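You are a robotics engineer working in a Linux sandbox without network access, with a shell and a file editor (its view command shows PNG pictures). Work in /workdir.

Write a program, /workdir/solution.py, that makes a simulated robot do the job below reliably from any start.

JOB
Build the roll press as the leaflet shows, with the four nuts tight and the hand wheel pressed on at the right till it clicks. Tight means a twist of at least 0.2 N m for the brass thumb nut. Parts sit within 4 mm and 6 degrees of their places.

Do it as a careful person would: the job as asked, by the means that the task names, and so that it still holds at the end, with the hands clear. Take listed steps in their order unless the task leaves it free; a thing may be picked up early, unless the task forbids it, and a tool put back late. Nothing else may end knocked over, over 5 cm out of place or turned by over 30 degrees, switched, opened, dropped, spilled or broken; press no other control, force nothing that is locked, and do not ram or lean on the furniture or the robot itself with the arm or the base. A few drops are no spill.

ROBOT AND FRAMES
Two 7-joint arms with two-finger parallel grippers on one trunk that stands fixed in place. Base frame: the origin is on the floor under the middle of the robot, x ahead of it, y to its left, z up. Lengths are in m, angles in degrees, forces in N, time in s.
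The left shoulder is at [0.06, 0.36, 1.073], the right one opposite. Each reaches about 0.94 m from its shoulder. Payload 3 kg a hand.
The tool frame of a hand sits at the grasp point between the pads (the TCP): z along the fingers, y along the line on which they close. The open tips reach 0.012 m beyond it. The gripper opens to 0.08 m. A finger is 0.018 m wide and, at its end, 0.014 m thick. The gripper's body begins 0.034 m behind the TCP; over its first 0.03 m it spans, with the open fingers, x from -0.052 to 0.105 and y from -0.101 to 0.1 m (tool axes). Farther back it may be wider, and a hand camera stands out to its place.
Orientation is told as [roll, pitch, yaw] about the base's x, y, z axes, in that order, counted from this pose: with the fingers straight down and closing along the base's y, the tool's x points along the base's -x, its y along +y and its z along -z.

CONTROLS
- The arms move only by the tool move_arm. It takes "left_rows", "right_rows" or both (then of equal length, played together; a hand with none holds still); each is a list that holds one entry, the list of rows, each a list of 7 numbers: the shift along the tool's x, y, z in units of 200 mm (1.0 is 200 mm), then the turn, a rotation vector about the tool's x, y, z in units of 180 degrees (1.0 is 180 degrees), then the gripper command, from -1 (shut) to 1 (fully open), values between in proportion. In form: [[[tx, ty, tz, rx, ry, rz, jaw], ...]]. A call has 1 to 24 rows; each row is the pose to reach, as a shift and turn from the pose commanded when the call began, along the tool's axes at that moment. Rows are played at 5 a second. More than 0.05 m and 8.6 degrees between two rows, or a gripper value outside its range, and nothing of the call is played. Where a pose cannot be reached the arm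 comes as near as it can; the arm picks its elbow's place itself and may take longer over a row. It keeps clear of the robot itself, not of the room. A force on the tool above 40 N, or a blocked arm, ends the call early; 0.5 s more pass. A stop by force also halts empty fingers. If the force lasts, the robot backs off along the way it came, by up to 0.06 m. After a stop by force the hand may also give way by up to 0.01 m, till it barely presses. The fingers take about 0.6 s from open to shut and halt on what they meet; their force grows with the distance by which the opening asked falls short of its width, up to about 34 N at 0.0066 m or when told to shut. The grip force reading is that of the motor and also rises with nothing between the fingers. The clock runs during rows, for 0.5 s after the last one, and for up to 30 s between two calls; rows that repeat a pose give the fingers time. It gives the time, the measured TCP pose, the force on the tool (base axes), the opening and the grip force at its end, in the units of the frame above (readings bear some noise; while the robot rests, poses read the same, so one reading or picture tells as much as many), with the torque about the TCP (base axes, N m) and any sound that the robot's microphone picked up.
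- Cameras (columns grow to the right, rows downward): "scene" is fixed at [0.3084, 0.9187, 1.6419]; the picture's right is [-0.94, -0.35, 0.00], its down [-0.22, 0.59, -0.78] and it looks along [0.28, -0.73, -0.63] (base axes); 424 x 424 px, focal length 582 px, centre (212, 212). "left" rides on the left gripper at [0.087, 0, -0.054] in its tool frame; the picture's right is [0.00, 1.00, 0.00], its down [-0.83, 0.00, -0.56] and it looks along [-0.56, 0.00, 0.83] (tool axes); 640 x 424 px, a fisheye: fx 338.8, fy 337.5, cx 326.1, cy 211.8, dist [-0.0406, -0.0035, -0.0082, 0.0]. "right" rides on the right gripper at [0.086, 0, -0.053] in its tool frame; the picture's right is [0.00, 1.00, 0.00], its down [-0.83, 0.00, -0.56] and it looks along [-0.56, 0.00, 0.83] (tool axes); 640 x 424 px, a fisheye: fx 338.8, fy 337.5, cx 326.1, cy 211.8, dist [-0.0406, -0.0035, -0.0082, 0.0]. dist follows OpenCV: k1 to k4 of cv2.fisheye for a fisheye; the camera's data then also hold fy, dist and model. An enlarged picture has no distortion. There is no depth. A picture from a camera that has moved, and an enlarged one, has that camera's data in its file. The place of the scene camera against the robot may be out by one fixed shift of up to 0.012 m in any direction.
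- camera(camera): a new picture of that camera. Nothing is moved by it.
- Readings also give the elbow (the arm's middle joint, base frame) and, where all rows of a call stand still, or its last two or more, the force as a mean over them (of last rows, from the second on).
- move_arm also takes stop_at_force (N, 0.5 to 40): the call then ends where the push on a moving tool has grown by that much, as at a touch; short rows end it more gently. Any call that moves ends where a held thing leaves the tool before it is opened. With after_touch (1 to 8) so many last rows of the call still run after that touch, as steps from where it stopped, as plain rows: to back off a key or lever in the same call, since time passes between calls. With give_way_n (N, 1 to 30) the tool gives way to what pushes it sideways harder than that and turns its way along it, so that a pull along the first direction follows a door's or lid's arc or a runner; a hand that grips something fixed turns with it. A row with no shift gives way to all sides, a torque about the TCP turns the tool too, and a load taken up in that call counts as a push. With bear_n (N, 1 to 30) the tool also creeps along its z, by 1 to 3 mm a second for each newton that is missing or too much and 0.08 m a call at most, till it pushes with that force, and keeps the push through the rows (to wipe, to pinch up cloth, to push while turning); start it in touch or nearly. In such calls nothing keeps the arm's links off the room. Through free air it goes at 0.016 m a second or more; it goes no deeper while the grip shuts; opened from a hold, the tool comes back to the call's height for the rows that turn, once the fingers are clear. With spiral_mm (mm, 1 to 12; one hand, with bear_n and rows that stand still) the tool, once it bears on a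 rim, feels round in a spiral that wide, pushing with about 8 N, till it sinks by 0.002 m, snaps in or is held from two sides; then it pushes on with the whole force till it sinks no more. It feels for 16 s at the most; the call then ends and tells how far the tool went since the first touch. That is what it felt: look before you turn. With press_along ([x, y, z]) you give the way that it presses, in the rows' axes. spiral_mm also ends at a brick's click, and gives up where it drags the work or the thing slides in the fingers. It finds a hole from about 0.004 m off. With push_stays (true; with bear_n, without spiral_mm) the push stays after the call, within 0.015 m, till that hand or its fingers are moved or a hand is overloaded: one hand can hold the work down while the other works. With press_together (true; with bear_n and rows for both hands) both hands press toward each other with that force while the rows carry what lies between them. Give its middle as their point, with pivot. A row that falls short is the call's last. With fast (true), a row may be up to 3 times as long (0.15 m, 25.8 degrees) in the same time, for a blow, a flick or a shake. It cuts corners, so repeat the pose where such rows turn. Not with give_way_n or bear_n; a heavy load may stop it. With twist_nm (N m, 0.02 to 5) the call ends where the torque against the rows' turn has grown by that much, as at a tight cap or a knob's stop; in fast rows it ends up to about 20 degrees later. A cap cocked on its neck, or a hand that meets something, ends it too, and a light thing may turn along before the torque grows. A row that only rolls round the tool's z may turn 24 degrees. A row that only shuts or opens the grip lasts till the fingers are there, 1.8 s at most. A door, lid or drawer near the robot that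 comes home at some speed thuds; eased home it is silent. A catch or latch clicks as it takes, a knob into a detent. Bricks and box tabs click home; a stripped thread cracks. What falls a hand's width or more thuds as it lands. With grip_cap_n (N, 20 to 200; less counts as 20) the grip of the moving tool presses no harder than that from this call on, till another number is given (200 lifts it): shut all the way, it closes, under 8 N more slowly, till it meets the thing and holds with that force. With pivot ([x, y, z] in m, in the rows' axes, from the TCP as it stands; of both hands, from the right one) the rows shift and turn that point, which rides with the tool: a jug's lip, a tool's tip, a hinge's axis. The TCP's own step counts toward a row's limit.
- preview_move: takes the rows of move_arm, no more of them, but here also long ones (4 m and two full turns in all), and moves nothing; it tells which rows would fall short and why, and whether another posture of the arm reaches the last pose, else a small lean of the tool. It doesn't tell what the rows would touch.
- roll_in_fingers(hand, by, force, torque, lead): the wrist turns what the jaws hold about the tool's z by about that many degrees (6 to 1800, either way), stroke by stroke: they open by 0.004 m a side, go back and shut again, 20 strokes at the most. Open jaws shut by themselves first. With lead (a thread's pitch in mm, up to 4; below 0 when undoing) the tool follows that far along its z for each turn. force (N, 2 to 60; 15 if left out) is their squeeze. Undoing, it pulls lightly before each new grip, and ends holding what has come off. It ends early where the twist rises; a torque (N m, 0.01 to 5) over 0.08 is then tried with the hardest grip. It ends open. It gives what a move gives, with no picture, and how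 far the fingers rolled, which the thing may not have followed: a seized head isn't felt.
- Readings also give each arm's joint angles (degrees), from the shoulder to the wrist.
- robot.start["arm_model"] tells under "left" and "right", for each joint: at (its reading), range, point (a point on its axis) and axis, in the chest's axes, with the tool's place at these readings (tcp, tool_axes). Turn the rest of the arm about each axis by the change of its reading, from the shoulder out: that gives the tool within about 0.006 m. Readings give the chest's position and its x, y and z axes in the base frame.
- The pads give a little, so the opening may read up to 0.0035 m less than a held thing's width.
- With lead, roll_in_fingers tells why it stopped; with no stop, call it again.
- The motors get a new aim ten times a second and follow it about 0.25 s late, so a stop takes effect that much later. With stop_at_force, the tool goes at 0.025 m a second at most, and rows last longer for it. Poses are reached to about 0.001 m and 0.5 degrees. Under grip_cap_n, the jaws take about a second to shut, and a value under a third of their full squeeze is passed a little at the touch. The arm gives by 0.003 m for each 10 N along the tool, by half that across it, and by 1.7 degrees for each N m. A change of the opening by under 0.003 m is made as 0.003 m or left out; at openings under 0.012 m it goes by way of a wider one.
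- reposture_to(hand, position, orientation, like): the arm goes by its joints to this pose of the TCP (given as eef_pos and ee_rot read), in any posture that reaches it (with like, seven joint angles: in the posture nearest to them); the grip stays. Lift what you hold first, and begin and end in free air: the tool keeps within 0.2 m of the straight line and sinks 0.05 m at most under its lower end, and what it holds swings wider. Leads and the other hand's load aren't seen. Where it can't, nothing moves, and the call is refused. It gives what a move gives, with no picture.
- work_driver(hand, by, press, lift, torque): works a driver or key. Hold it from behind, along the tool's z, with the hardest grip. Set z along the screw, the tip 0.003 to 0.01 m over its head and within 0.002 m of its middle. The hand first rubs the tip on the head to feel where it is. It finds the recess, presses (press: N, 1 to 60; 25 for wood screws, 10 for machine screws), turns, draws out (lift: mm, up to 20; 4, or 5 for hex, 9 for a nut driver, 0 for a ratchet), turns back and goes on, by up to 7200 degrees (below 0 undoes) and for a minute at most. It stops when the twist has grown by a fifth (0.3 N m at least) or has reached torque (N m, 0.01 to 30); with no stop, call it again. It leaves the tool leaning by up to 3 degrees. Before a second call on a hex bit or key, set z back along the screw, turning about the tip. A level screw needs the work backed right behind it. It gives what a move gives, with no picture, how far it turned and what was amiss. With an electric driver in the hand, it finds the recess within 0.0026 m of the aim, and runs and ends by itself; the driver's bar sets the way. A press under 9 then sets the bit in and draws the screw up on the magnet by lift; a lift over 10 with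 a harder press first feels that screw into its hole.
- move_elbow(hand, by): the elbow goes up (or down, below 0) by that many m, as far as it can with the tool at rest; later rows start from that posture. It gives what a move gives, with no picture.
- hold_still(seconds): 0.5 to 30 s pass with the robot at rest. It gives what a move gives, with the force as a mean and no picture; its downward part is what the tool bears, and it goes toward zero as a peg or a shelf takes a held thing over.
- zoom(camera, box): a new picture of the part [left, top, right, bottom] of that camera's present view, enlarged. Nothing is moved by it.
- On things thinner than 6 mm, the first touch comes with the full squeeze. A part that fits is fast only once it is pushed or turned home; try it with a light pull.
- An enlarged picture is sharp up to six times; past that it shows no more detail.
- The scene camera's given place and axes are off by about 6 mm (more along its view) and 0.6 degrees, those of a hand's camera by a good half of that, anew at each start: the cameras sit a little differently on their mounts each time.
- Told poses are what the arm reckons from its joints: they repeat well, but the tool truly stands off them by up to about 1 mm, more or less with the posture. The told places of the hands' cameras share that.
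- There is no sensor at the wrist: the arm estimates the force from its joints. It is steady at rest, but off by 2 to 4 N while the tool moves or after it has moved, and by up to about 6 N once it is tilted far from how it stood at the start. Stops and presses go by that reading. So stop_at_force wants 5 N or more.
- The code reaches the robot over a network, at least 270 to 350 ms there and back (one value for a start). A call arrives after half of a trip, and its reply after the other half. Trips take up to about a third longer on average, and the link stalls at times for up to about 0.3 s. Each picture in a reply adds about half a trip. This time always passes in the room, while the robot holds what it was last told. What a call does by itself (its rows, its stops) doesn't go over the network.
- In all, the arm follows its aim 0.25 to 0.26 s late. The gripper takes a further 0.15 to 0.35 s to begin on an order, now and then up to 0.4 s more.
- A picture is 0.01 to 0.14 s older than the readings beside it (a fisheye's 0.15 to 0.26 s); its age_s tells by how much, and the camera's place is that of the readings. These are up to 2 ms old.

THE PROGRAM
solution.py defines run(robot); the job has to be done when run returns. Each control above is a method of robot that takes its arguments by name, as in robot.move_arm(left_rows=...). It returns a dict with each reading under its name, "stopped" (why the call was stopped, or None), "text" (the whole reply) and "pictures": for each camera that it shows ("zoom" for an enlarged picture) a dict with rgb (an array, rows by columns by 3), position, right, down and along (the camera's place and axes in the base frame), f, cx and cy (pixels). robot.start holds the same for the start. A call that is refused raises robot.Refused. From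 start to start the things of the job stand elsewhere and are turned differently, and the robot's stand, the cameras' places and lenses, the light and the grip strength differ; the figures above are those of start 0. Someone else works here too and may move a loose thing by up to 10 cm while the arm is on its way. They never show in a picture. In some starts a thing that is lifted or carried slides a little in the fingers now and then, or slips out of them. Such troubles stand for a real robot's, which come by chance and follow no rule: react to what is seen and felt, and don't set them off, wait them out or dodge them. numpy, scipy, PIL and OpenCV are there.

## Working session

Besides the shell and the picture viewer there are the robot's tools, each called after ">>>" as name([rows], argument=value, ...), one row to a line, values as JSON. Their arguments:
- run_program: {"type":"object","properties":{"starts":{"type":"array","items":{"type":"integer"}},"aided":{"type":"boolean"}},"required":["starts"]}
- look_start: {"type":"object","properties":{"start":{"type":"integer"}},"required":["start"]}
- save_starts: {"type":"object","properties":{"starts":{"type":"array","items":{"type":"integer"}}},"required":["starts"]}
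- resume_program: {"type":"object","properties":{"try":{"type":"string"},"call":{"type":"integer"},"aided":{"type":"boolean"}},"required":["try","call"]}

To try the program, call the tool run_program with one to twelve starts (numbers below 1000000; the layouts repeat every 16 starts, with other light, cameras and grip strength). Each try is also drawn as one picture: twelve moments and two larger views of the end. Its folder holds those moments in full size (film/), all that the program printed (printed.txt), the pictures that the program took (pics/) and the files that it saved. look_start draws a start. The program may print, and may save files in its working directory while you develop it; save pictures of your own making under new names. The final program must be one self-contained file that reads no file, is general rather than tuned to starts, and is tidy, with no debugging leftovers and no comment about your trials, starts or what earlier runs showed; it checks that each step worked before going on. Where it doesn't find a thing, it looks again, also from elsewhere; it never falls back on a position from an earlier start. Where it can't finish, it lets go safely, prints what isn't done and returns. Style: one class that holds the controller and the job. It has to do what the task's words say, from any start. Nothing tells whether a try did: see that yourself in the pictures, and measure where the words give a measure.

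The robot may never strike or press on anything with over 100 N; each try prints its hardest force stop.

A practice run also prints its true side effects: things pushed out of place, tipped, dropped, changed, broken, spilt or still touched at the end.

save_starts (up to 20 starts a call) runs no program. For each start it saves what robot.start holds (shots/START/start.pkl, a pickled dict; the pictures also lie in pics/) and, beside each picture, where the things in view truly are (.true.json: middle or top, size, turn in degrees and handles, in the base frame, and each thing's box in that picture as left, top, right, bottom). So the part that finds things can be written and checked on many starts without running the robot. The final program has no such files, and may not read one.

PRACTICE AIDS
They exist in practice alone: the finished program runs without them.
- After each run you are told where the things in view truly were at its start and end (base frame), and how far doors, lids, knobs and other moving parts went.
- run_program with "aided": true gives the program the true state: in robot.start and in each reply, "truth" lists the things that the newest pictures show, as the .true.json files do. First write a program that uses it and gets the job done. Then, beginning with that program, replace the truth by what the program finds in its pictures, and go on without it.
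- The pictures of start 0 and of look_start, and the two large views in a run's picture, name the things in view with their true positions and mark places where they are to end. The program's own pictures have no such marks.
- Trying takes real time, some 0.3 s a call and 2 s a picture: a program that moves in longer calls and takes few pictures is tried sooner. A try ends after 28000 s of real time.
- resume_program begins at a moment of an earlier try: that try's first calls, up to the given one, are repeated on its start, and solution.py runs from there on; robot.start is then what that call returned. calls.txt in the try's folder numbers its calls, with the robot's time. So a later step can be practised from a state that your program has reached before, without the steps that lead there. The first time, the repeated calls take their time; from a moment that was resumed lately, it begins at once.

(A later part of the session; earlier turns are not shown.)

```bash
cd /workdir; sed -n 310,600p dev/main.py
```

```text
        way, length, least = self.way_in(hand, name, goal)
        points, frame = self.obstacles(hand), self.base[hand] @ goal
        early = pose(-(length - least) * way)
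        return Station(hand, KINDS[name], early @ frame,
                       lambda tools: self.shun(hand, tools) + 0 * strain(hand, pose(-(least + STAND_OFF) * way) @ tools),
                       lambda hold, tool: self.lead(hand, name, goal, hold, inv(early) @ tool, points))

    def free_poses(self, part):
        """Poses at which a part could be set down, each with how far it is tipped from upright."""
        kind, middle = KINDS[part.name], self.base["left"][:3, 3]
        bare = (self.ground == PLAIN) & ~swell(~self.bench, 15)
        points = self.obstacles("left", part)
        cells = cell_of(points[points[:, 2] < self.table + 0.05])
        bare[tuple(np.clip(cells, 0, np.array(bare.shape) - 1).T)] = False
        room = ndimage.distance_transform_edt(bare) * CELL
        worth = np.minimum(room, 0.06) - 0.12 * np.linalg.norm(CELLS - [0.63, 0.3 * middle[1]], axis=-1)
        for _ in range(6):
            spot = CELLS[np.unravel_index(worth.argmax(), worth.shape)]
            worth[np.linalg.norm(CELLS - spot, axis=-1) < 0.06] = -1
            for rest, period in kind.rests:
                tipped = np.degrees(np.arccos(max((rest @ kind.same)[:, 2, 2].max().round(6), -1)))
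                for yaw in range(0, period, 30) if part.rest or not tipped else ():
                    frame = pose([*spot, self.table]) @ turn(yaw * Z) @ rest
                    if room[tuple(cell_of(carry(frame, kind.points)).T)].min() > 12 * MM:
                        yield frame, tipped

    def plan(self, name, goals):
        """The next move toward filling one of the goals: onto the press, or else to a better place on the table."""
        parts = [part for part in self.loose if part.name == name]
        sources = [(part, self.table_station(hand, name, part.pose, part)) for part in parts for hand in SIDES]
        targets = [(goal, self.press_station(hand, name, goal)) for goal in goals for hand in SIDES]
        options = [(grip_bounds(source, target).min(), part, source, goal, target)
                   for part, source in sources for goal, target in targets if source.hand == target.hand]
        best = None
        for bound, part, source, goal, target in sorted(options, key=lambda option: option[0]):
            move = cheapest_move(source, target, best.cost if best else np.inf)
            if move:
                best, move.part, move.goal = move, part, goal
        if best and best.cost < 110:
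            return best
        part = best.part if best else min(sources, key=lambda entry: entry[1].least.min())[0]
        detour = self.plan_detour(part, [source for owner, source in sources if owner is part], targets,
                                  best.cost - 40 if best else np.inf)
        return detour or best

    def plan_detour(self, part, sources, targets, ceiling):
        """The best move that sets a part down again where, or as, it is easier to take on."""
        options, best = [], None
        for frame, tipped in self.free_poses(part):
            stations = {hand: self.table_station(hand, part.name, frame, part) for hand in SIDES}
            onward = [(stations[target.hand], target) for _, target in targets]
            stranded = 400 + 2 * tipped
            bound = min(stranded, *(grip_bounds(*pair).min() for pair in onward))
            options += [(bound + grip_bounds(source, stations[source.hand]).min(), source, stations, onward, stranded)
                        for source in sources]
        for bound, source, stations, onward, stranded in sorted(options, key=lambda option: option[0])[:25]:
            move = cheapest_move(source, stations[source.hand], ceiling) if bound < ceiling else None
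            if move:
                later = [cheapest_move(*pair, ceiling - move.cost) for pair in onward]
                cost = move.cost + min([stranded] + [second.cost for second in later if second])
                if cost < ceiling:
                    best, ceiling, move.part, move.goal = move, cost, part, None
        return best

    # ------------------------------------------------------------ handling

    def approach(self, name, goals):
        """Brings a hand over a part that it has just seen there, and gives the move planned for it."""
        for _ in range(10):
            if not any(part.name == name for part in self.loose):
                self.search(name)
            move = self.plan(name, goals)
            if not move:
                self.loose = [part for part in self.loose if part.name != name]
                raise Setback(f"no way to take the {name}")
            hand, spot = move.hand, move.part.pose[:3, 3]
            hover = move.pick.tool @ pose(-APPROACH * Z)
            off = inv(self.aim[hand]) @ hover
            if move.part.fresh and np.linalg.norm(off[:3, 3]) < 0.02 and np.linalg.norm(turn_of(off)) < 20:
                return move
            self.take_turn(hand)
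            self.jaw[hand] = move.grip.opening
            self.travel(hand, hover)
            self.note_parts(self.picture(hand), spot)
            if any(part is move.part for part in self.loose):
                self.loose = [part for part in self.loose if part is not move.part]
                self.shunned.append((hand, hover))
            if not any(part.name == name and part.fresh for part in self.loose):
                self.look_over(hand, spot)
                for part in self.loose:
                    part.fresh = False
        raise Setback(f"the {name} is never where it was seen")

    def pick_up(self, move):
        hand, part, tool = move.hand, move.part, move.pick.tool
        self.jaw[hand], part.fresh = move.grip.opening, False
        trouble = self.move(hand, tool @ pose(-0.6 * APPROACH * Z)) or self.move(hand, tool, stop_at_force=8)
        if np.linalg.norm((self.tool(hand) - tool)[:3, 3]) < 4 * MM:
            self.set_jaws(hand, 0)
            trouble = abs(self.width(hand) - move.grip.width + MM) > 3 * MM and "the grip is not on the part"
        if trouble:
            self.set_jaws(hand, move.grip.opening)
            self.shift(hand, -APPROACH * tool[:3, 2])
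            self.shunned.append((hand, tool))
            raise Setback(trouble)
        self.loose = [other for other in self.loose if other is not part]
        self.held[hand] = SimpleNamespace(name=part.name, grip=move.grip, pose=inv(move.grip.tool))
        trouble = self.shift(hand, 0.025 * Z, step=0.013)
        if trouble:
            raise Setback(trouble)

    def check_hold(self, hand):
        """Finds how the part sits in the fingers."""
        load, view = self.held[hand], self.picture(hand)
        if abs(self.width(hand) - load.grip.width) > 5 * MM:
            raise Setback(f"the {load.name} has slipped out")
        camera, best = inv(view.eye) @ view.tool, (0.0, load.pose)
        for start in ([0, 0, 0], [0, 6, 0], [0, 12, 0], [6, 3, 0], [-6, 3, 0], [0, 3, 14], [0, 3, -14]):
            rough = nudge([start[0], 0, start[1], 0, start[2], 0]) @ load.pose
            term = (view, KINDS[load.name].shape, lambda numbers: camera @ nudge(numbers) @ rough,
                    [(gripper_cover(view.opening), camera)])
            numbers, (hits,) = fit_edges([term], [5, 0.5, 5, 0.5, 8, 0.5], [5, 4, 3, 2, 1.5, 1, 1])
            best = max(best, (hits.mean(), nudge(numbers) @ rough), key=lambda entry: entry[0])
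            if best[0] > 0.75:
                break
        if best[0] < 0.45:
            raise Setback(f"the {load.name} sits askew in the fingers")
        load.pose = best[1]

    def tool_for(self, hand, frame):
        """The tool pose that puts the held part at a pose, or at one that looks the same, with the least turn."""
        tools = frame @ KINDS[self.held[hand].name].same @ inv(self.held[hand].pose)
        return tools[(tools[:, :3, :3] * self.aim[hand][:3, :3]).sum((1, 2)).argmax()]

    def let_go(self, hand, way):
        """Opens the fingers and draws them away."""
        load, self.held[hand] = self.held[hand], None
        self.set_jaws(hand, load.grip.opening, rows=3)
        trouble = self.shift(hand, way, settle=3)
        if trouble:
            raise Setback(trouble)

    def set_down(self, move):
        hand, load = move.hand, self.held[move.hand]
        self.travel(hand, within_reach(hand, pose(0.03 * Z) @ move.place.tool, 2 * MM))
        self.check_hold(hand)
        tool = self.tool_for(hand, move.place.frame)
        self.move(hand, pose(-MM * Z) @ tool, settle=2, stop_at_force=10)
        if self.tool(hand)[2, 3] > tool[2, 3] + 6 * MM:
            raise Setback(f"the {load.name} does not reach the table")
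        self.let_go(hand, -APPROACH * tool[:3, 2])
        self.note_parts(self.picture(hand), move.place.frame[:3, 3])

    def feel_in(self, hand, start, end, way):
        """Leads the held part from one tool pose to another, trying a little to each side where it butts."""
        across = turn(0 * Z)[:3, :3] if abs(way[2]) > 0.5 else turn(90 * X)[:3, :3]
        for x, y in ((0, 0), (0, 1.6), (0, -1.6), (1.4, 0.8), (-1.4, -0.8), (1.4, -0.8), (-1.4, 0.8)):
            aside = pose(across @ [x * MM, y * MM, 0])
            trouble = self.move(hand, aside @ start, step=0.02) or self.move(hand, aside @ end, stop_at_force=9)
            left = (end - self.tool(hand))[:3, 3] @ way
            if abs(self.width(hand) - self.held[hand].grip.width) > 5 * MM:
                raise Setback(f"the {self.held[hand].name} has slipped out")
            if not trouble or left < 4.5 * MM:
                return
            start = pose(-(left + 5 * MM) * way) @ end
            self.shift(hand, -5 * MM * way)
        raise Setback(f"the {self.held[hand].name} does not go on")

    def put_on(self, move):
        hand, goal, load = move.hand, move.goal, self.held[move.hand]
        way, length, least = self.way_in(hand, load.name, goal)
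        self.travel(hand, pose(-(least + STAND_OFF) * way) @ move.place.tool)
        self.check_hold(hand)
        tool = self.tool_for(hand, self.base[hand] @ goal)
        cost, short = self.lead(hand, load.name, goal, load.grip, tool, self.obstacles(hand))
        if not np.isfinite(cost):
            raise Setback(f"the {load.name} has slid too far in the fingers")
        start = pose(-(length + 6 * MM) * way) @ tool
        self.feel_in(hand, start, pose((1.5 * MM * (short == 0) - short) * way) @ tool, way)
        if load.name == "wheel":
            self.press_home(hand, way)
        self.let_go(hand, -(max(length - short, 0.02) + 0.03) * way)
        self.confirm(hand, load.name, goal)
        self.built.append((load.name, goal))

    def press_home(self, hand, way):
        self.shift(hand, 0.012 * way, step=0.002, stop_at_force=30)

    def seen_at(self, view, name, goal):
        """How well a picture bears a part out near its place on the press, and how far it is off, in mm."""
        frame = self.base[view.hand] @ goal
        term = (view, KINDS[name].shape, lambda numbers: inv(view.eye) @ slide(frame, numbers),
                in_camera(view, self.covers(view)))
        numbers, (hits,) = fit_edges([term], [1.5, 1.5, 3, 1], [3, 2, 1.5, 1, 1])
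        return hits.mean(), numbers[:3]

    def confirm(self, hand, name, goal):
        view = self.picture(hand, carry(self.base[hand] @ goal, KINDS[name].points))
        share, off = self.seen_at(view, name, goal)

    def tighten(self, goal):
        """Screws a nut down that sits on its post."""
        hand = self.nearer_hand((self.base["left"] @ goal)[:3, 3])
        at = (self.base[hand] @ goal)[:3, 3] + 5 * MM * Z
        bearing = heading(at - SHOULDERS[hand])
        tools = [tool_pose(at, bearing - 45 * SIDES[hand], -lean * turn(bearing * Z)[:2, 1]) for lean in range(12)]
        tool = next((tool for tool in tools if spare_reach(hand, tool) > 6 * MM), tools[-1])
        self.take_turn(hand)
        self.jaw[hand] = 0.04
        self.travel(hand, within_reach(hand, pose(0.035 * Z) @ tool, 3 * MM), settle=0)
        trouble = self.move(hand, tool, stop_at_force=8)
        for _ in range(6):
            if not trouble:
                trouble = self.order(hand, "roll_in_fingers", hand=hand, by=1800, lead=PITCH_MM,
                                     torque=TIGHT_NM)["stopped"]
        self.jaw[hand] = 0.04
        self.shift(hand, 0.05 * Z, settle=3)
        if "twist" not in (trouble or ""):
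            raise Setback("the nut does not come tight")
        self.built = [entry for entry in self.built if entry[1] is not goal]
        down = pose([*goal[:2, 3], NUT_DOWN])
        self.confirm(hand, "nut", down)
        self.built.append(("nut", down))

    def recover(self):
        """Frees both hands after a setback."""
        for hand, load in self.held.items():
            if load and abs(self.width(hand) - load.grip.width) > 5 * MM:
                self.held[hand] = None
                self.set_jaws(hand, 0.08, rows=4)
                self.look_over(hand, self.tool(hand)[:3, 3])
            elif load:
                self.put_aside(hand)

    def put_aside(self, hand):
        """Sets the held part down on the table, whichever way that is possible."""
        load = self.held[hand]
        best = None
        for frame, tipped in self.free_poses(SimpleNamespace(name=load.name, rest=1)):
            place = self.table_station(hand, load.name, frame, None).best(KINDS[load.name].grips.index(load.grip))
            if not best or place.cost + tipped < best[0]:
                best = place.cost + tipped, place
        self.set_down(SimpleNamespace(hand=hand, place=best[1]))

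    def persist(self, action, *arguments):
        """Carries an action out, with several attempts."""
        for left in reversed(range(5)):
            try:
                self.recover()
                return action(*arguments)
            except Setback as setback:
                self.tell(f"setback: {setback}")
                if not left:
                    raise

    def tell(self, text):
        print(text)

    def fit_one(self, name, goals):
        """Puts a part on at one of the goals, and gives that goal."""
        for _ in range(5):
            move = self.approach(name, goals)
            self.pick_up(move)
            if move.goal is not None:
                self.put_on(move)
                return move.goal
            self.set_down(move)
        raise Setback(f"no way to bring the {name} to the press")

    def do_step(self, step):
        name, goals = step[0][0], [goal for _, goal in step]
        while goals:
            done = self.persist(self.fit_one, name, goals)
            goals = [goal for goal in goals if goal is not done]
            if name == "nut":
                self.persist(self.tighten, done)

    def build(self):
        left = steps()
        try:
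            self.persist(self.survey)
            while left:
                self.do_step(left[0])
                left.pop(0)
        except Setback as setback:
            print(f"Not done: {', '.join(step[0][0] for step in left)} ({setback}).")
        for hand in SIDES:
            self.park(hand)
```

```bash
cd /workdir; cat dev/hook.py dev/r_survey.py dev/build.py dev/off.py dev/lay.py
```

```text
# ================================================================ dev only
import pickle, time, sys, traceback
np.set_printoptions(suppress=True, precision=2, linewidth=250)


class Counter:
    def __init__(s, robot):
        s._r = robot; s.n = 0; s.start = robot.start; s.Refused = robot.Refused

    def __getattr__(s, k):
        f = getattr(s._r, k)
        def g(**kw):
            s.n += 1
            return f(**kw)
        return g


def nums(hand, t):
    n = tool_numbers(hand, t); return " ".join(f"{v*1000:.1f}" for v in n[:3]) + " " + " ".join(f"{v:.0f}" for v in n[3:])


def ptxt(p):
    return f"{p.name[:4]}/{p.rest}({p.pose[0,3]*1000:.0f},{p.pose[1,3]*1000:.0f},{heading(p.pose[:3,0]):.0f}) s{p.share:.2f} f{p.fill:.2f}"


class Dev(PressBuilder):
    def __init__(s, robot):
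        s.logf = open("log.txt", "w"); s.npic = 0; s.t0 = time.time()
        super().__init__(Counter(robot))

    def log(s, *a):
        print(*a, file=s.logf, flush=True)

    def tell(s, text):
        s.log("!!", text)

    def order(s, hand, control, **kw):
        before = s.aim[hand]
        r = super().order(hand, control, **kw)
        f = sys._getframe(1); names = []
        while f and len(names) < 3:
            if f.f_code.co_name not in ("play", "move", "shift", "order"): names.append(f.f_code.co_name)
            f = f.f_back
        err = ""
        if control == "move_arm":
            row = np.array(kw[hand + "_rows"][0][-1]); want = before @ pose(row[:3] * 0.2) @ turn(row[3:6] * 180)
            err = f"e{(s.tool(hand) - want)[:3, 3] * 1000} {np.linalg.norm(turn_of(inv(want) @ s.tool(hand))):.1f}"
        extra = {k: v for k, v in r.items() if k not in STD and "joints allow" not in k and "mean force" not in k and "stops so far" not in k}
        s.log(f"  #{s.robot.n} t{r['t']} {hand[0]} {names[0]}<{names[1]} {nums(hand, s.tool(hand))} {err} F{np.array(r[hand+'_contact_force'])} w{s.width(hand)*1000:.1f} q{np.round(r[hand+'_joint angles']).astype(int)}", (r["stopped"] or "")[:110], extra or "")
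        return r

    def picture(s, hand, of=None):
        v = super().picture(hand, of)
        s.npic += 1
        why = sys._getframe(1).f_code.co_name
        d = {k: x for k, x in v.__dict__.items() if k not in ("lab", "rgb")}
        d.update(png=cv2.imencode(".png", v.rgb[:, :, ::-1])[1], base=s.base.get(hand), built=list(s.built), table=s.table, why=why,
                 held=s.held[hand] and (s.held[hand].name, s.held[hand].pose), mount=s.mount[hand])
        pickle.dump(d, open(f"p{s.npic:03d}_{why}.pkl", "wb"))
        s.log(f"  #{s.robot.n} pic {s.npic} {why}")
        return v

    def note_parts(s, view, around=None):
        t = time.process_time(); old = list(s.loose)
        super().note_parts(view, around)
        s.log(f"  saw[{time.process_time()-t:.1f}s]", "; ".join(ptxt(p) for p in s.loose if p.fresh), "| n", len(old), "->", len(s.loose))

    def calibrate(s, hand, guess):
        b = super().calibrate(hand, guess)
        s.log("cal", hand, "guess", guess[:3, 3] * 1000, "base", b[:3, 3] * 1000, round(heading(b[:3, 0]), 2), "fix", s.fix[hand][:3, 3] * 1000, turn_of(s.fix[hand]))
        return b

    def plan(s, name, goals):
        t = time.process_time(); m = super().plan(name, goals)
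        s.log(f" plan[{time.process_time()-t:.1f}s] {name}", m and f"{m.hand} c{m.cost:.0f} w{m.grip.width*1000:.0f} pick {nums(m.hand, m.pick.tool)} -> {'TABLE' if m.goal is None else 'press'} {nums(m.hand, m.place.tool)}")
        return m

    def check_hold(s, hand):
        old = s.held[hand].pose
        super().check_hold(hand)
        d = s.held[hand].pose @ inv(old)
        s.log("  hold", s.held[hand].name, d[:3, 3] * 1000, turn_of(d))

    def seen_at(s, view, name, goal):
        r = super().seen_at(view, name, goal); s.log("  seen", name, round(r[0], 2), r[1]); return r

    def snapshot(s, tag):
        d = {k: v for k, v in s.__dict__.items() if k not in ("robot", "logf", "read", "lens")}
        d["lens"] = {h: SimpleNamespace(**{k: x for k, x in v.__dict__.items() if k not in ("lab", "rgb")}) for h, v in s.lens.items()}
        pickle.dump(d, open(f"state_{s.robot.n:04d}_{tag}.pkl", "wb"))

    def fit_one(s, name, goals):
        s.log(f"== {name} #{s.robot.n} t{s.read['t']} real{time.time()-s.t0:.0f}"); s.snapshot(name[:4])
        return super().fit_one(name, goals)

    def tighten(s, goal):
        s.log(f"== tighten #{s.robot.n} t{s.read['t']} real{time.time()-s.t0:.0f}"); s.snapshot("tight")
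        return super().tighten(goal)


STD = {'stopped', 'text', 't', 'chest position', 'chest axes', 'pictures', 'truth'} | {h + k for h in SIDES for k in ('_eef_pos', '_ee_rot', '_contact_force', '_wrist_torque', '_grip_width', '_grasp_force', '_joint angles', '_elbow')}


def run(robot):
    d = Dev(robot)
    try:
        d.survey(); d.snapshot("surveyed")
        for name in ("short roll", "long roll", "saddle", "cap", "middle", "nut", "spring", "wheel"):
            p = next((p for p in d.loose if p.name == name), None)
            if p is None: continue
            h = d.nearer_hand(p.pose[:3, 3]); st = d.table_station(h, name, p.pose, p)
            g = int(np.argmin(st.least + [g.cost for g in st.kind.grips])); b = st.best(g)
            if not np.isfinite(b.cost): d.log("no pick", name); continue
            d.take_turn(h); d.jaw[h] = st.kind.grips[g].opening
            d.travel(h, b.tool @ pose(-APPROACH * Z), settle=3 if name != "wheel" else 0)
            if name == "wheel": d.picture(h); d.picture(h)
            d.note_parts(d.picture(h), p.pose[:3, 3])
        d.untwist("left") if d.park("left") is None else 0
    except Exception:
        d.log(traceback.format_exc()); print("error")
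import sys
parts=['geo','kit','see','arm','main']+sys.argv[1:]
open('/workdir/solution.py','w').write(''.join(open(f'/workdir/dev/{p}.py').read() for p in parts))
import pickle,sys,glob,json
sys.path.insert(0,'/workdir/dev')
from geo import *
np.set_printoptions(suppress=True,precision=3,linewidth=200)
s_,c_=0.5626,0.8267
MOUNT=pose([0.0868,0,-0.0533],np.array([[0,1,0],unit(np.array([-c_,0,-s_])),unit(np.array([-s_,0,c_]))]).T)
def mkview(pc):
    A=np.stack([pc['right'],pc['down'],pc['along']],1); u,_,vt=np.linalg.svd(A)
    lab=cv2.cvtColor(pc['rgb'].astype(np.float32)/255,cv2.COLOR_RGB2Lab)
    return SimpleNamespace(rgb=pc['rgb'],lab=lab,told=pose(pc['position'],u@vt),focal=np.array([pc['f'],pc.get('fy',pc['f'])]),centre=np.array([pc['cx'],pc['cy']])-0.5,dist=pc.get('dist'),pc=pc)
def load(p): return mkview(pickle.load(open(p,'rb')))
def draw(view,items,scale=1,crop=None):
    im=cv2.resize(view.rgb[:,:,::-1],None,fx=scale,fy=scale,interpolation=cv2.INTER_CUBIC)
    allp=[]
    for thing,frame in items:
        _,px,_=lay_edges(view,thing,frame); allp.append(px)
        for p in px: cv2.circle(im,tuple(np.round(((p+0.5)*scale-0.5)*16).astype(int)),10,(0,255,0),-1,cv2.LINE_AA,4)
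    if crop:
        p=np.vstack(allp)*scale; lo=np.maximum(p.min(0)-crop,0).astype(int); hi=(p.max(0)+crop).astype(int); im=im[lo[1]:hi[1],lo[0]:hi[0]]
    return im
def tile(ims,cols,size,out):
    o=[]
    for im in ims:
        s=size/max(im.shape[:2]); im=cv2.resize(im,None,fx=s,fy=s,interpolation=cv2.INTER_AREA if s<1 else cv2.INTER_CUBIC); o.append(im)
    H=max(i.shape[0] for i in o); W=max(i.shape[1] for i in o)
    o=[cv2.copyMakeBorder(i,0,H-i.shape[0],0,W-i.shape[1],0) for i in o]
    while len(o)%cols: o.append(o[0]*0)
    cv2.imwrite(out,np.vstack([np.hstack(o[r:r+cols]) for r in range(0,len(o),cols)]))

from scipy.spatial import cKDTree
def fit_shape(build,g,gs,groups,reaches):
    """groups: list of dict(views, place(v,x), x, spread, cover(v,x))"""
    g=np.array(g,float); g0=g.copy(); gs=np.array(gs,float); free=np.where(gs>0)[0]
    for reach in reaches:
        m=build(g); ms=[build(g+0.05*np.eye(len(g))[k]) for k in free]
        H=np.diag(1/gs[free]**2); b=(g-g0)[free]/gs[free]**2; back=[]; tot=[]
        for G in groups:
            J=[];Jg=[];r=[];w=[]
            for i,v in enumerate(G['views']):
                F=G['place'](i,v,G['x']); cov=G.get('cover',lambda v,x:())(v,G['x'])
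                pts,px,n=lay_edges(v,m,F,cov)
                if len(pts)<8: continue
                per=v.focal[0]*MM/np.median(np.linalg.norm(carry(F,pts),axis=1)); wd=max(reach*per,1.6)
                o,t=find_edges(v,px,n,wd); sc=wd/3
                cols=[]
                for mk in ms:
                    pts2,px2,n2=lay_edges(v,mk,F); d,j=cKDTree(pts2).query(pts)
                    c=((px2[j]-px)*n2[j]).sum(1)*np.sign((n2[j]*n).sum(1))/0.05
                    t=t*(np.abs(c)<4*per)*(np.abs((n2[j]*n).sum(1))>0.9); cols.append(c)
                Jg.append(np.stack(cols,1)/sc)
                J.append(np.stack([((to_pixels(v,carry(G['place'](i,v,G['x']+0.01*e),pts))-px)*n).sum(1)/0.01 for e in np.eye(len(G['x']))],1)/sc)
                r.append(-o/sc); w.append(t/(1+(o/sc)**2)); tot.append(np.mean(t*(np.abs(o)<max(0.5*per,1))))
            J,Jg,r,w=map(np.concatenate,(J,Jg,r,w)); w=w/4
            sp=np.array(G['spread'],float)
            A=(J.T*w)@J+np.diag(1/sp**2); C=(J.T*w)@Jg; a=(J.T*w)@r+G['x']/sp**2
            Ai=np.linalg.inv(A); H=H+(Jg.T*w)@Jg-C.T@Ai@C; b=b+(Jg.T*w)@r-C.T@Ai@a; back.append((Ai,C,a))
        dg=-np.linalg.solve(H,b); g[free]+=dg
        for G,(Ai,C,a) in zip(groups,back): G['x']=G['x']-Ai@(a+C@dg)
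    print('g',g.round(2),'share',np.mean(tot).round(3),'sd',np.sqrt(np.diag(np.linalg.inv(H))).round(2))
    return g
import json,glob
KIND={'black saddle block':'saddle','bronze middle block':'middle','silver cap block':'cap','red die spring':'spring','brass thumb nut':'nut','short steel roll':'short','long drive roll':'long'}
def layout(s):
    d={}
    for f in glob.glob(f'/workdir/shots/{s}/pics/*.true.json'):
        for t in json.load(open(f))['things']:
            d[(KIND.get(t['name'],t['name']),*t['centre'])]=t
    return [(k[0],t['centre'],t.get('yaw',0)) for k,t in sorted(d.items())]
if __name__=='__main__':
  for s in range(16):
    out={}
    for k,c,y in layout(s): out.setdefault(k[:3],[]).append(f'{c[0]:.2f},{c[1]:.2f}'+(f'@{y:.0f}' if k in('long',) else ''))
    print(s,'|'.join(k+' '+' '.join(v) for k,v in out.items()).replace('0.','.'))
```

```bash
cd /workdir; python3 - <<'E'
import re
p='dev/hook.py'; s=open(p).read()
s=s.replace("""            s.n += 1
            return f(**kw)
""","""            s.n += 1
            r = f(**kw)
            s.truth = r.get("truth") if k in ("camera", "zoom") else None
            return r
""")
s=s.replace("s._r = robot; s.n = 0;","s._r = robot; s.truth = None; s.n = 0;")
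s=s.replace("mount=s.mount[hand])","mount=s.mount[hand], truth=s.robot.truth)")
open(p,'w').write(s)
E
python3 dev/build.py hook r_survey; python3 -c "import solution"
```

```text
(no output)
```

>>> run_program(starts=[0,1,2,3,5,7,8,11], aided=true)

```text
start 0: the program ran to its end; ended at 166 s after 56 calls; force stops 0; side effects: none; picture: runs/007_start0/film.png
truly, at the start (base frame, m): black saddle block middle [0.58, -0.038, 0.754], turned -174.0 degrees; black saddle block middle [0.789, 0.351, 0.754], turned 97.0 degrees; bronze middle block middle [0.886, 0.109, 0.757], turned -166.0 degrees; bronze middle block middle [0.657, 0.246, 0.757], turned -48.0 degrees; silver cap block middle [0.751, 0.082, 0.752], turned -76.0 degrees; silver cap block middle [0.652, -0.013, 0.752], turned -101.0 degrees; short steel roll middle [0.892, -0.384, 0.763], turned -179.0 degrees; long drive roll middle [0.826, -0.396, 0.763], turned -179.0 degrees; red die spring middle [0.701, -0.257, 0.752], turned -123.0 degrees; red die spring middle [0.748, -0.549, 0.752], turned -86.0 degrees; red die spring middle [0.627, -0.429, 0.752], turned -12.0 degrees; red die spring middle [0.618, -0.199, 0.752], turned -87.0 degrees; brass thumb nut middle [0.623, -0.251, 0.748], turned -16.0 degrees; brass thumb nut middle [0.687, -0.385, 0.748], turned 25.0 degrees; brass thumb nut middle [0.584, -0.335, 0.748], turned 56.0 degrees; brass thumb nut middle [0.66, -0.487, 0.748], turned 118.0 degrees
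truly, at the end (base frame, m): black saddle block middle [0.58, -0.038, 0.754], turned -174.0 degrees; black saddle block middle [0.789, 0.351, 0.754], turned 97.0 degrees; bronze middle block middle [0.886, 0.109, 0.757], turned -166.0 degrees; bronze middle block middle [0.657, 0.246, 0.757], turned -48.0 degrees; silver cap block middle [0.751, 0.082, 0.752], turned -76.0 degrees; silver cap block middle [0.652, -0.013, 0.752], turned -101.0 degrees; short steel roll middle [0.892, -0.384, 0.763], turned -179.0 degrees; long drive roll middle [0.826, -0.396, 0.763], turned -179.0 degrees; red die spring middle [0.701, -0.257, 0.752], turned -123.0 degrees; red die spring middle [0.748, -0.549, 0.752], turned -86.0 degrees; red die spring middle [0.627, -0.429, 0.752], turned -12.0 degrees; red die spring middle [0.618, -0.199, 0.752], turned -87.0 degrees; brass thumb nut middle [0.623, -0.251, 0.748], turned -16.0 degrees; brass thumb nut middle [0.687, -0.385, 0.748], turned 25.0 degrees; brass thumb nut middle [0.584, -0.335, 0.748], turned 56.0 degrees; brass thumb nut middle [0.66, -0.487, 0.748], turned 118.0 degrees
error

start 1: the program ran to its end; ended at 121 s after 46 calls; force stops 0; side effects: none; picture: runs/007_start1/film.png
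truly, at the start (base frame, m): black saddle block middle [0.657, 0.058, 0.754], turned 167.0 degrees; black saddle block middle [0.65, 0.5, 0.754], turned 49.0 degrees; bronze middle block middle [0.748, 0.279, 0.757], turned 119.0 degrees; bronze middle block middle [0.627, 0.379, 0.757], turned -148.0 degrees; silver cap block middle [0.731, 0.405, 0.752], turned 87.0 degrees; silver cap block middle [0.902, 0.164, 0.752], turned 69.0 degrees; short steel roll middle [0.769, -0.199, 0.763], turned 170.0 degrees; long drive roll middle [0.702, -0.199, 0.763], turned 170.0 degrees; red die spring middle [0.648, -0.02, 0.752], turned -121.0 degrees; red die spring middle [0.746, -0.419, 0.752], turned 42.0 degrees; red die spring middle [0.787, -0.323, 0.752], turned 75.0 degrees; red die spring middle [0.751, -0.083, 0.752], turned -92.0 degrees; brass thumb nut middle [0.843, -0.073, 0.748], turned -93.0 degrees; brass thumb nut middle [0.596, -0.04, 0.748], turned -110.0 degrees; brass thumb nut middle [0.591, -0.139, 0.748], turned -148.0 degrees; brass thumb nut middle [0.588, -0.339, 0.748], turned -72.0 degrees
truly, at the end (base frame, m): black saddle block middle [0.657, 0.058, 0.754], turned 167.0 degrees; black saddle block middle [0.65, 0.5, 0.754], turned 49.0 degrees; bronze middle block middle [0.748, 0.279, 0.757], turned 119.0 degrees; bronze middle block middle [0.627, 0.379, 0.757], turned -148.0 degrees; silver cap block middle [0.731, 0.405, 0.752], turned 87.0 degrees; silver cap block middle [0.902, 0.164, 0.752], turned 69.0 degrees; short steel roll middle [0.769, -0.199, 0.763], turned 170.0 degrees; long drive roll middle [0.702, -0.199, 0.763], turned 170.0 degrees; red die spring middle [0.648, -0.02, 0.752], turned -121.0 degrees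; red die spring middle [0.746, -0.419, 0.752], turned 42.0 degrees; red die spring middle [0.787, -0.323, 0.752], turned 75.0 degrees; red die spring middle [0.751, -0.083, 0.752], turned -92.0 degrees; brass thumb nut middle [0.843, -0.073, 0.748], turned -93.0 degrees; brass thumb nut middle [0.596, -0.04, 0.748], turned -110.0 degrees; brass thumb nut middle [0.591, -0.139, 0.748], turned -148.0 degrees; brass thumb nut middle [0.588, -0.339, 0.748], turned -72.0 degrees
error

start 2: the program ran to its end; ended at 153 s after 55 calls; force stops 0; side effects: none; picture: runs/007_start2/film.png
truly, at the start (base frame, m): black saddle block middle [0.727, 0.06, 0.754], turned 154.0 degrees; black saddle block middle [0.759, 0.258, 0.754], turned 1.0 degrees; bronze middle block middle [0.707, 0.29, 0.757], turned -180.0 degrees; bronze middle block middle [0.612, 0.368, 0.757], turned 27.0 degrees; silver cap block middle [0.659, -0.06, 0.752], turned 20.0 degrees; silver cap block middle [0.839, 0.203, 0.752], turned -169.0 degrees; short steel roll middle [0.908, -0.345, 0.763], turned -173.0 degrees; long drive roll middle [0.844, -0.364, 0.763], turned -173.0 degrees; red die spring middle [0.699, -0.594, 0.752], turned 161.0 degrees; red die spring middle [0.611, -0.452, 0.752], turned -141.0 degrees; red die spring middle [0.661, 0.007, 0.752], turned -18.0 degrees; red die spring middle [0.698, -0.224, 0.752], turned 168.0 degrees; brass thumb nut middle [0.655, -0.293, 0.748], turned -151.0 degrees; brass thumb nut middle [0.601, -0.245, 0.748], turned -154.0 degrees; brass thumb nut middle [0.741, -0.425, 0.748], turned 15.0 degrees; brass thumb nut middle [0.631, -0.401, 0.748], turned 82.0 degrees
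truly, at the end (base frame, m): black saddle block middle [0.727, 0.06, 0.754], turned 154.0 degrees; black saddle block middle [0.759, 0.258, 0.754], turned 1.0 degrees; bronze middle block middle [0.707, 0.29, 0.757], turned -180.0 degrees; bronze middle block middle [0.612, 0.368, 0.757], turned 27.0 degrees; silver cap block middle [0.659, -0.06, 0.752], turned 20.0 degrees; silver cap block middle [0.839, 0.203, 0.752], turned -169.0 degrees; short steel roll middle [0.908, -0.345, 0.763], turned -173.0 degrees; long drive roll middle [0.844, -0.364, 0.763], turned -173.0 degrees; red die spring middle [0.699, -0.594, 0.752], turned 161.0 degrees; red die spring middle [0.611, -0.452, 0.752], turned -141.0 degrees; red die spring middle [0.661, 0.007, 0.752], turned -18.0 degrees; red die spring middle [0.698, -0.224, 0.752], turned 168.0 degrees; brass thumb nut middle [0.655, -0.293, 0.748], turned -151.0 degrees; brass thumb nut middle [0.601, -0.245, 0.748], turned -154.0 degrees; brass thumb nut middle [0.741, -0.425, 0.748], turned 15.0 degrees; brass thumb nut middle [0.631, -0.401, 0.748], turned 82.0 degrees
error

start 3: the program ran to its end; ended at 148 s after 56 calls; force stops 0; side effects: none; picture: runs/007_start3/film.png
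truly, at the start (base frame, m): black saddle block middle [0.693, 0.342, 0.754], turned -87.0 degrees; black saddle block middle [0.642, 0.518, 0.754], turned 5.0 degrees; bronze middle block middle [0.844, 0.28, 0.757], turned 134.0 degrees; bronze middle block middle [0.65, 0.035, 0.757], turned -61.0 degrees; silver cap block middle [0.722, 0.495, 0.752], turned 26.0 degrees; silver cap block middle [0.891, 0.133, 0.752], turned -135.0 degrees; short steel roll middle [0.908, -0.252, 0.763], turned -171.0 degrees; long drive roll middle [0.845, -0.273, 0.763], turned -171.0 degrees; red die spring middle [0.762, -0.145, 0.752], turned 34.0 degrees; red die spring middle [0.616, -0.145, 0.752], turned -58.0 degrees; red die spring middle [0.582, -0.202, 0.752], turned -50.0 degrees; red die spring middle [0.606, -0.402, 0.752], turned 36.0 degrees; brass thumb nut middle [0.661, -0.145, 0.748], turned 155.0 degrees; brass thumb nut middle [0.714, -0.325, 0.748], turned 83.0 degrees; brass thumb nut middle [0.618, -0.322, 0.748], turned -46.0 degrees; brass thumb nut middle [0.794, -0.415, 0.748], turned -19.0 degrees
truly, at the end (base frame, m): black saddle block middle [0.693, 0.342, 0.754], turned -87.0 degrees; black saddle block middle [0.578, 0.542, 0.754], turned -11.0 degrees; bronze middle block middle [0.844, 0.28, 0.757], turned 134.0 degrees; bronze middle block middle [0.65, 0.035, 0.757], turned -61.0 degrees; silver cap block middle [0.722, 0.495, 0.752], turned 26.0 degrees; silver cap block middle [0.891, 0.133, 0.752], turned -135.0 degrees; short steel roll middle [0.908, -0.252, 0.763], turned -171.0 degrees; long drive roll middle [0.845, -0.273, 0.763], turned -171.0 degrees; red die spring middle [0.762, -0.145, 0.752], turned 34.0 degrees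; red die spring middle [0.616, -0.145, 0.752], turned -58.0 degrees; red die spring middle [0.582, -0.202, 0.752], turned -50.0 degrees; brass thumb nut middle [0.661, -0.145, 0.748], turned 155.0 degrees; brass thumb nut middle [0.794, -0.415, 0.748], turned -19.0 degrees; black hand wheel middle [0.663, 0.234, 0.756], turned -156.0 degrees; roll press base middle [0.78, 0.0, 0.826], turned -90.0 degrees; yellow roll rest middle [0.875, -0.257, 0.747], turned -81.0 degrees
error

start 5: the program ran to its end; ended at 122 s after 46 calls; force stops 0; side effects: none; picture: runs/007_start5/film.png
truly, at the start (base frame, m): black saddle block middle [0.758, 0.489, 0.754], turned -126.0 degrees; black saddle block middle [0.832, 0.24, 0.754], turned -25.0 degrees; bronze middle block middle [0.763, 0.299, 0.757], turned -174.0 degrees; bronze middle block middle [0.857, 0.394, 0.757], turned -111.0 degrees; silver cap block middle [0.611, -0.004, 0.752], turned -114.0 degrees; silver cap block middle [0.64, 0.314, 0.752], turned -135.0 degrees; short steel roll middle [0.811, -0.21, 0.763], turned -162.0 degrees; long drive roll middle [0.752, -0.242, 0.763], turned -162.0 degrees; red die spring middle [0.748, -0.367, 0.752], turned 119.0 degrees; red die spring middle [0.796, -0.482, 0.752], turned -146.0 degrees; red die spring middle [0.691, 0.086, 0.752], turned -4.0 degrees; red die spring middle [0.628, -0.151, 0.752], turned 57.0 degrees; brass thumb nut middle [0.596, -0.063, 0.748], turned 43.0 degrees; brass thumb nut middle [0.657, -0.334, 0.748], turned -29.0 degrees; brass thumb nut middle [0.681, -0.394, 0.748], turned -79.0 degrees; brass thumb nut middle [0.579, -0.336, 0.748], turned -25.0 degrees
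truly, at the end (base frame, m): black saddle block middle [0.758, 0.489, 0.754], turned -126.0 degrees; black saddle block middle [0.832, 0.24, 0.754], turned -25.0 degrees; bronze middle block middle [0.763, 0.299, 0.757], turned -174.0 degrees; bronze middle block middle [0.857, 0.394, 0.757], turned -111.0 degrees; silver cap block middle [0.611, -0.004, 0.752], turned -114.0 degrees; silver cap block middle [0.64, 0.314, 0.752], turned -135.0 degrees; short steel roll middle [0.811, -0.21, 0.763], turned -162.0 degrees; long drive roll middle [0.752, -0.242, 0.763], turned -162.0 degrees; red die spring middle [0.748, -0.367, 0.752], turned 119.0 degrees; red die spring middle [0.796, -0.482, 0.752], turned -146.0 degrees; red die spring middle [0.691, 0.086, 0.752], turned -4.0 degrees; red die spring middle [0.628, -0.151, 0.752], turned 57.0 degrees; brass thumb nut middle [0.596, -0.063, 0.748], turned 43.0 degrees; brass thumb nut middle [0.657, -0.334, 0.748], turned -29.0 degrees; brass thumb nut middle [0.681, -0.394, 0.748], turned -79.0 degrees; brass thumb nut middle [0.579, -0.336, 0.748], turned -25.0 degrees
error

start 7: the program ran to its end; ended at 142 s after 50 calls; force stops 0; side effects: none; picture: runs/007_start7/film.png
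truly, at the start (base frame, m): black saddle block middle [0.718, 0.451, 0.754], turned 159.0 degrees; black saddle block middle [0.699, 0.658, 0.754], turned 40.0 degrees; bronze middle block middle [0.633, 0.482, 0.757], turned -98.0 degrees; bronze middle block middle [0.848, 0.426, 0.757], turned -55.0 degrees; silver cap block middle [0.627, 0.668, 0.752], turned -11.0 degrees; silver cap block middle [0.668, 0.262, 0.752], turned 27.0 degrees; short steel roll middle [0.842, -0.077, 0.763], turned -144.0 degrees; long drive roll middle [0.796, -0.125, 0.763], turned -144.0 degrees; red die spring middle [0.735, 0.031, 0.752], turned 108.0 degrees; red die spring middle [0.693, 0.067, 0.752], turned -47.0 degrees; red die spring middle [0.65, 0.112, 0.752], turned 70.0 degrees; red die spring middle [0.706, -0.242, 0.752], turned 145.0 degrees; brass thumb nut middle [0.685, -0.014, 0.748], turned 44.0 degrees; brass thumb nut middle [0.604, -0.023, 0.748], turned 136.0 degrees; brass thumb nut middle [0.593, -0.115, 0.748], turned -101.0 degrees; brass thumb nut middle [0.597, -0.277, 0.748], turned -144.0 degrees
truly, at the end (base frame, m): black saddle block middle [0.718, 0.451, 0.754], turned 159.0 degrees; bronze middle block middle [0.633, 0.482, 0.757], turned -98.0 degrees; bronze middle block middle [0.848, 0.426, 0.757], turned -55.0 degrees; silver cap block middle [0.668, 0.262, 0.752], turned 27.0 degrees; short steel roll middle [0.842, -0.077, 0.763], turned -144.0 degrees; long drive roll middle [0.796, -0.125, 0.763], turned -144.0 degrees; red die spring middle [0.667, 0.031, 0.752], turned 109.0 degrees; red die spring middle [0.693, 0.067, 0.752], turned -47.0 degrees; red die spring middle [0.65, 0.112, 0.752], turned 70.0 degrees;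 red die spring middle [0.706, -0.242, 0.752], turned 145.0 degrees; brass thumb nut middle [0.685, -0.014, 0.748], turned 44.0 degrees; brass thumb nut middle [0.604, -0.023, 0.748], turned 136.0 degrees; brass thumb nut middle [0.593, -0.115, 0.748], turned -101.0 degrees; brass thumb nut middle [0.597, -0.277, 0.748], turned -144.0 degrees; black hand wheel middle [0.635, 0.405, 0.756], turned -136.0 degrees
error

start 8: the program ran to its end; ended at 120 s after 43 calls; force stops 0; side effects: none; picture: runs/007_start8/film.png
truly, at the start (base frame, m): black saddle block middle [0.692, 0.287, 0.754], turned -84.0 degrees; black saddle block middle [0.63, 0.369, 0.754], turned -76.0 degrees; bronze middle block middle [0.861, 0.445, 0.757], turned -142.0 degrees; bronze middle block middle [0.733, -0.018, 0.757], turned -89.0 degrees; silver cap block middle [0.831, 0.284, 0.752], turned -78.0 degrees; silver cap block middle [0.634, 0.164, 0.752], turned 161.0 degrees; short steel roll middle [0.796, -0.209, 0.763], turned 177.0 degrees; long drive roll middle [0.729, -0.217, 0.763], turned 177.0 degrees; red die spring middle [0.86, -0.041, 0.752], turned -157.0 degrees; red die spring middle [0.772, -0.086, 0.752], turned -141.0 degrees; red die spring middle [0.694, -0.07, 0.752], turned -140.0 degrees; red die spring middle [0.661, -0.136, 0.752], turned 128.0 degrees; brass thumb nut middle [0.639, -0.034, 0.748], turned -33.0 degrees; brass thumb nut middle [0.615, -0.144, 0.748], turned -107.0 degrees; brass thumb nut middle [0.585, -0.24, 0.748], turned -40.0 degrees; brass thumb nut middle [0.657, -0.243, 0.748], turned -151.0 degrees
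truly, at the end (base frame, m): black saddle block middle [0.692, 0.287, 0.754], turned -84.0 degrees; black saddle block middle [0.63, 0.369, 0.754], turned -76.0 degrees; bronze middle block middle [0.861, 0.445, 0.757], turned -142.0 degrees; bronze middle block middle [0.733, -0.018, 0.757], turned -89.0 degrees; silver cap block middle [0.905, 0.219, 0.752], turned -85.0 degrees; silver cap block middle [0.634, 0.164, 0.752], turned 161.0 degrees; short steel roll middle [0.796, -0.209, 0.763], turned 177.0 degrees; long drive roll middle [0.729, -0.217, 0.763], turned 177.0 degrees; red die spring middle [0.86, -0.041, 0.752], turned -157.0 degrees; red die spring middle [0.772, -0.086, 0.752], turned -141.0 degrees; red die spring middle [0.694, -0.07, 0.752], turned -140.0 degrees; red die spring middle [0.661, -0.136, 0.752], turned 128.0 degrees; brass thumb nut middle [0.639, -0.034, 0.748], turned -33.0 degrees; brass thumb nut middle [0.615, -0.144, 0.748], turned -107.0 degrees; brass thumb nut middle [0.585, -0.24, 0.748], turned -40.0 degrees; brass thumb nut middle [0.657, -0.243, 0.748], turned -151.0 degrees
error

start 11: the program ran to its end; ended at 151 s after 57 calls; force stops 0; side effects: none; picture: runs/007_start11/film.png
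truly, at the start (base frame, m): black saddle block middle [0.856, 0.054, 0.754], turned -118.0 degrees; black saddle block middle [0.749, 0.108, 0.754], turned -146.0 degrees; bronze middle block middle [0.883, 0.217, 0.757], turned -65.0 degrees; bronze middle block middle [0.618, 0.368, 0.757], turned -129.0 degrees; silver cap block middle [0.763, 0.244, 0.752], turned 149.0 degrees; silver cap block middle [0.753, 0.374, 0.752], turned 58.0 degrees; short steel roll middle [0.81, -0.366, 0.763], turned -175.0 degrees; long drive roll middle [0.745, -0.383, 0.763], turned -175.0 degrees; red die spring middle [0.625, -0.082, 0.752], turned 47.0 degrees; red die spring middle [0.606, -0.259, 0.752], turned 55.0 degrees; red die spring middle [0.867, -0.177, 0.752], turned 109.0 degrees; red die spring middle [0.88, -0.283, 0.752], turned -12.0 degrees; brass thumb nut middle [0.704, -0.241, 0.748], turned 86.0 degrees; brass thumb nut middle [0.621, -0.319, 0.748], turned -40.0 degrees; brass thumb nut middle [0.604, -0.37, 0.748], turned 21.0 degrees; brass thumb nut middle [0.689, -0.543, 0.748], turned -70.0 degrees
truly, at the end (base frame, m): black saddle block middle [0.856, 0.054, 0.754], turned -118.0 degrees; black saddle block middle [0.749, 0.108, 0.754], turned -146.0 degrees; bronze middle block middle [0.883, 0.217, 0.757], turned -65.0 degrees; bronze middle block middle [0.618, 0.368, 0.757], turned -129.0 degrees; silver cap block middle [0.763, 0.244, 0.752], turned 149.0 degrees; silver cap block middle [0.753, 0.374, 0.752], turned 58.0 degrees; short steel roll middle [0.81, -0.366, 0.763], turned -175.0 degrees; long drive roll middle [0.745, -0.383, 0.763], turned -175.0 degrees; red die spring middle [0.625, -0.082, 0.752], turned 47.0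 degrees; red die spring middle [0.606, -0.259, 0.752], turned 55.0 degrees; red die spring middle [0.867, -0.177, 0.752], turned 109.0 degrees; red die spring middle [0.88, -0.283, 0.752], turned -12.0 degrees; brass thumb nut middle [0.704, -0.241, 0.748], turned 86.0 degrees; brass thumb nut middle [0.621, -0.319, 0.748], turned -40.0 degrees; brass thumb nut middle [0.604, -0.37, 0.748], turned 21.0 degrees; brass thumb nut middle [0.689, -0.543, 0.748], turned -70.0 degrees
error
```

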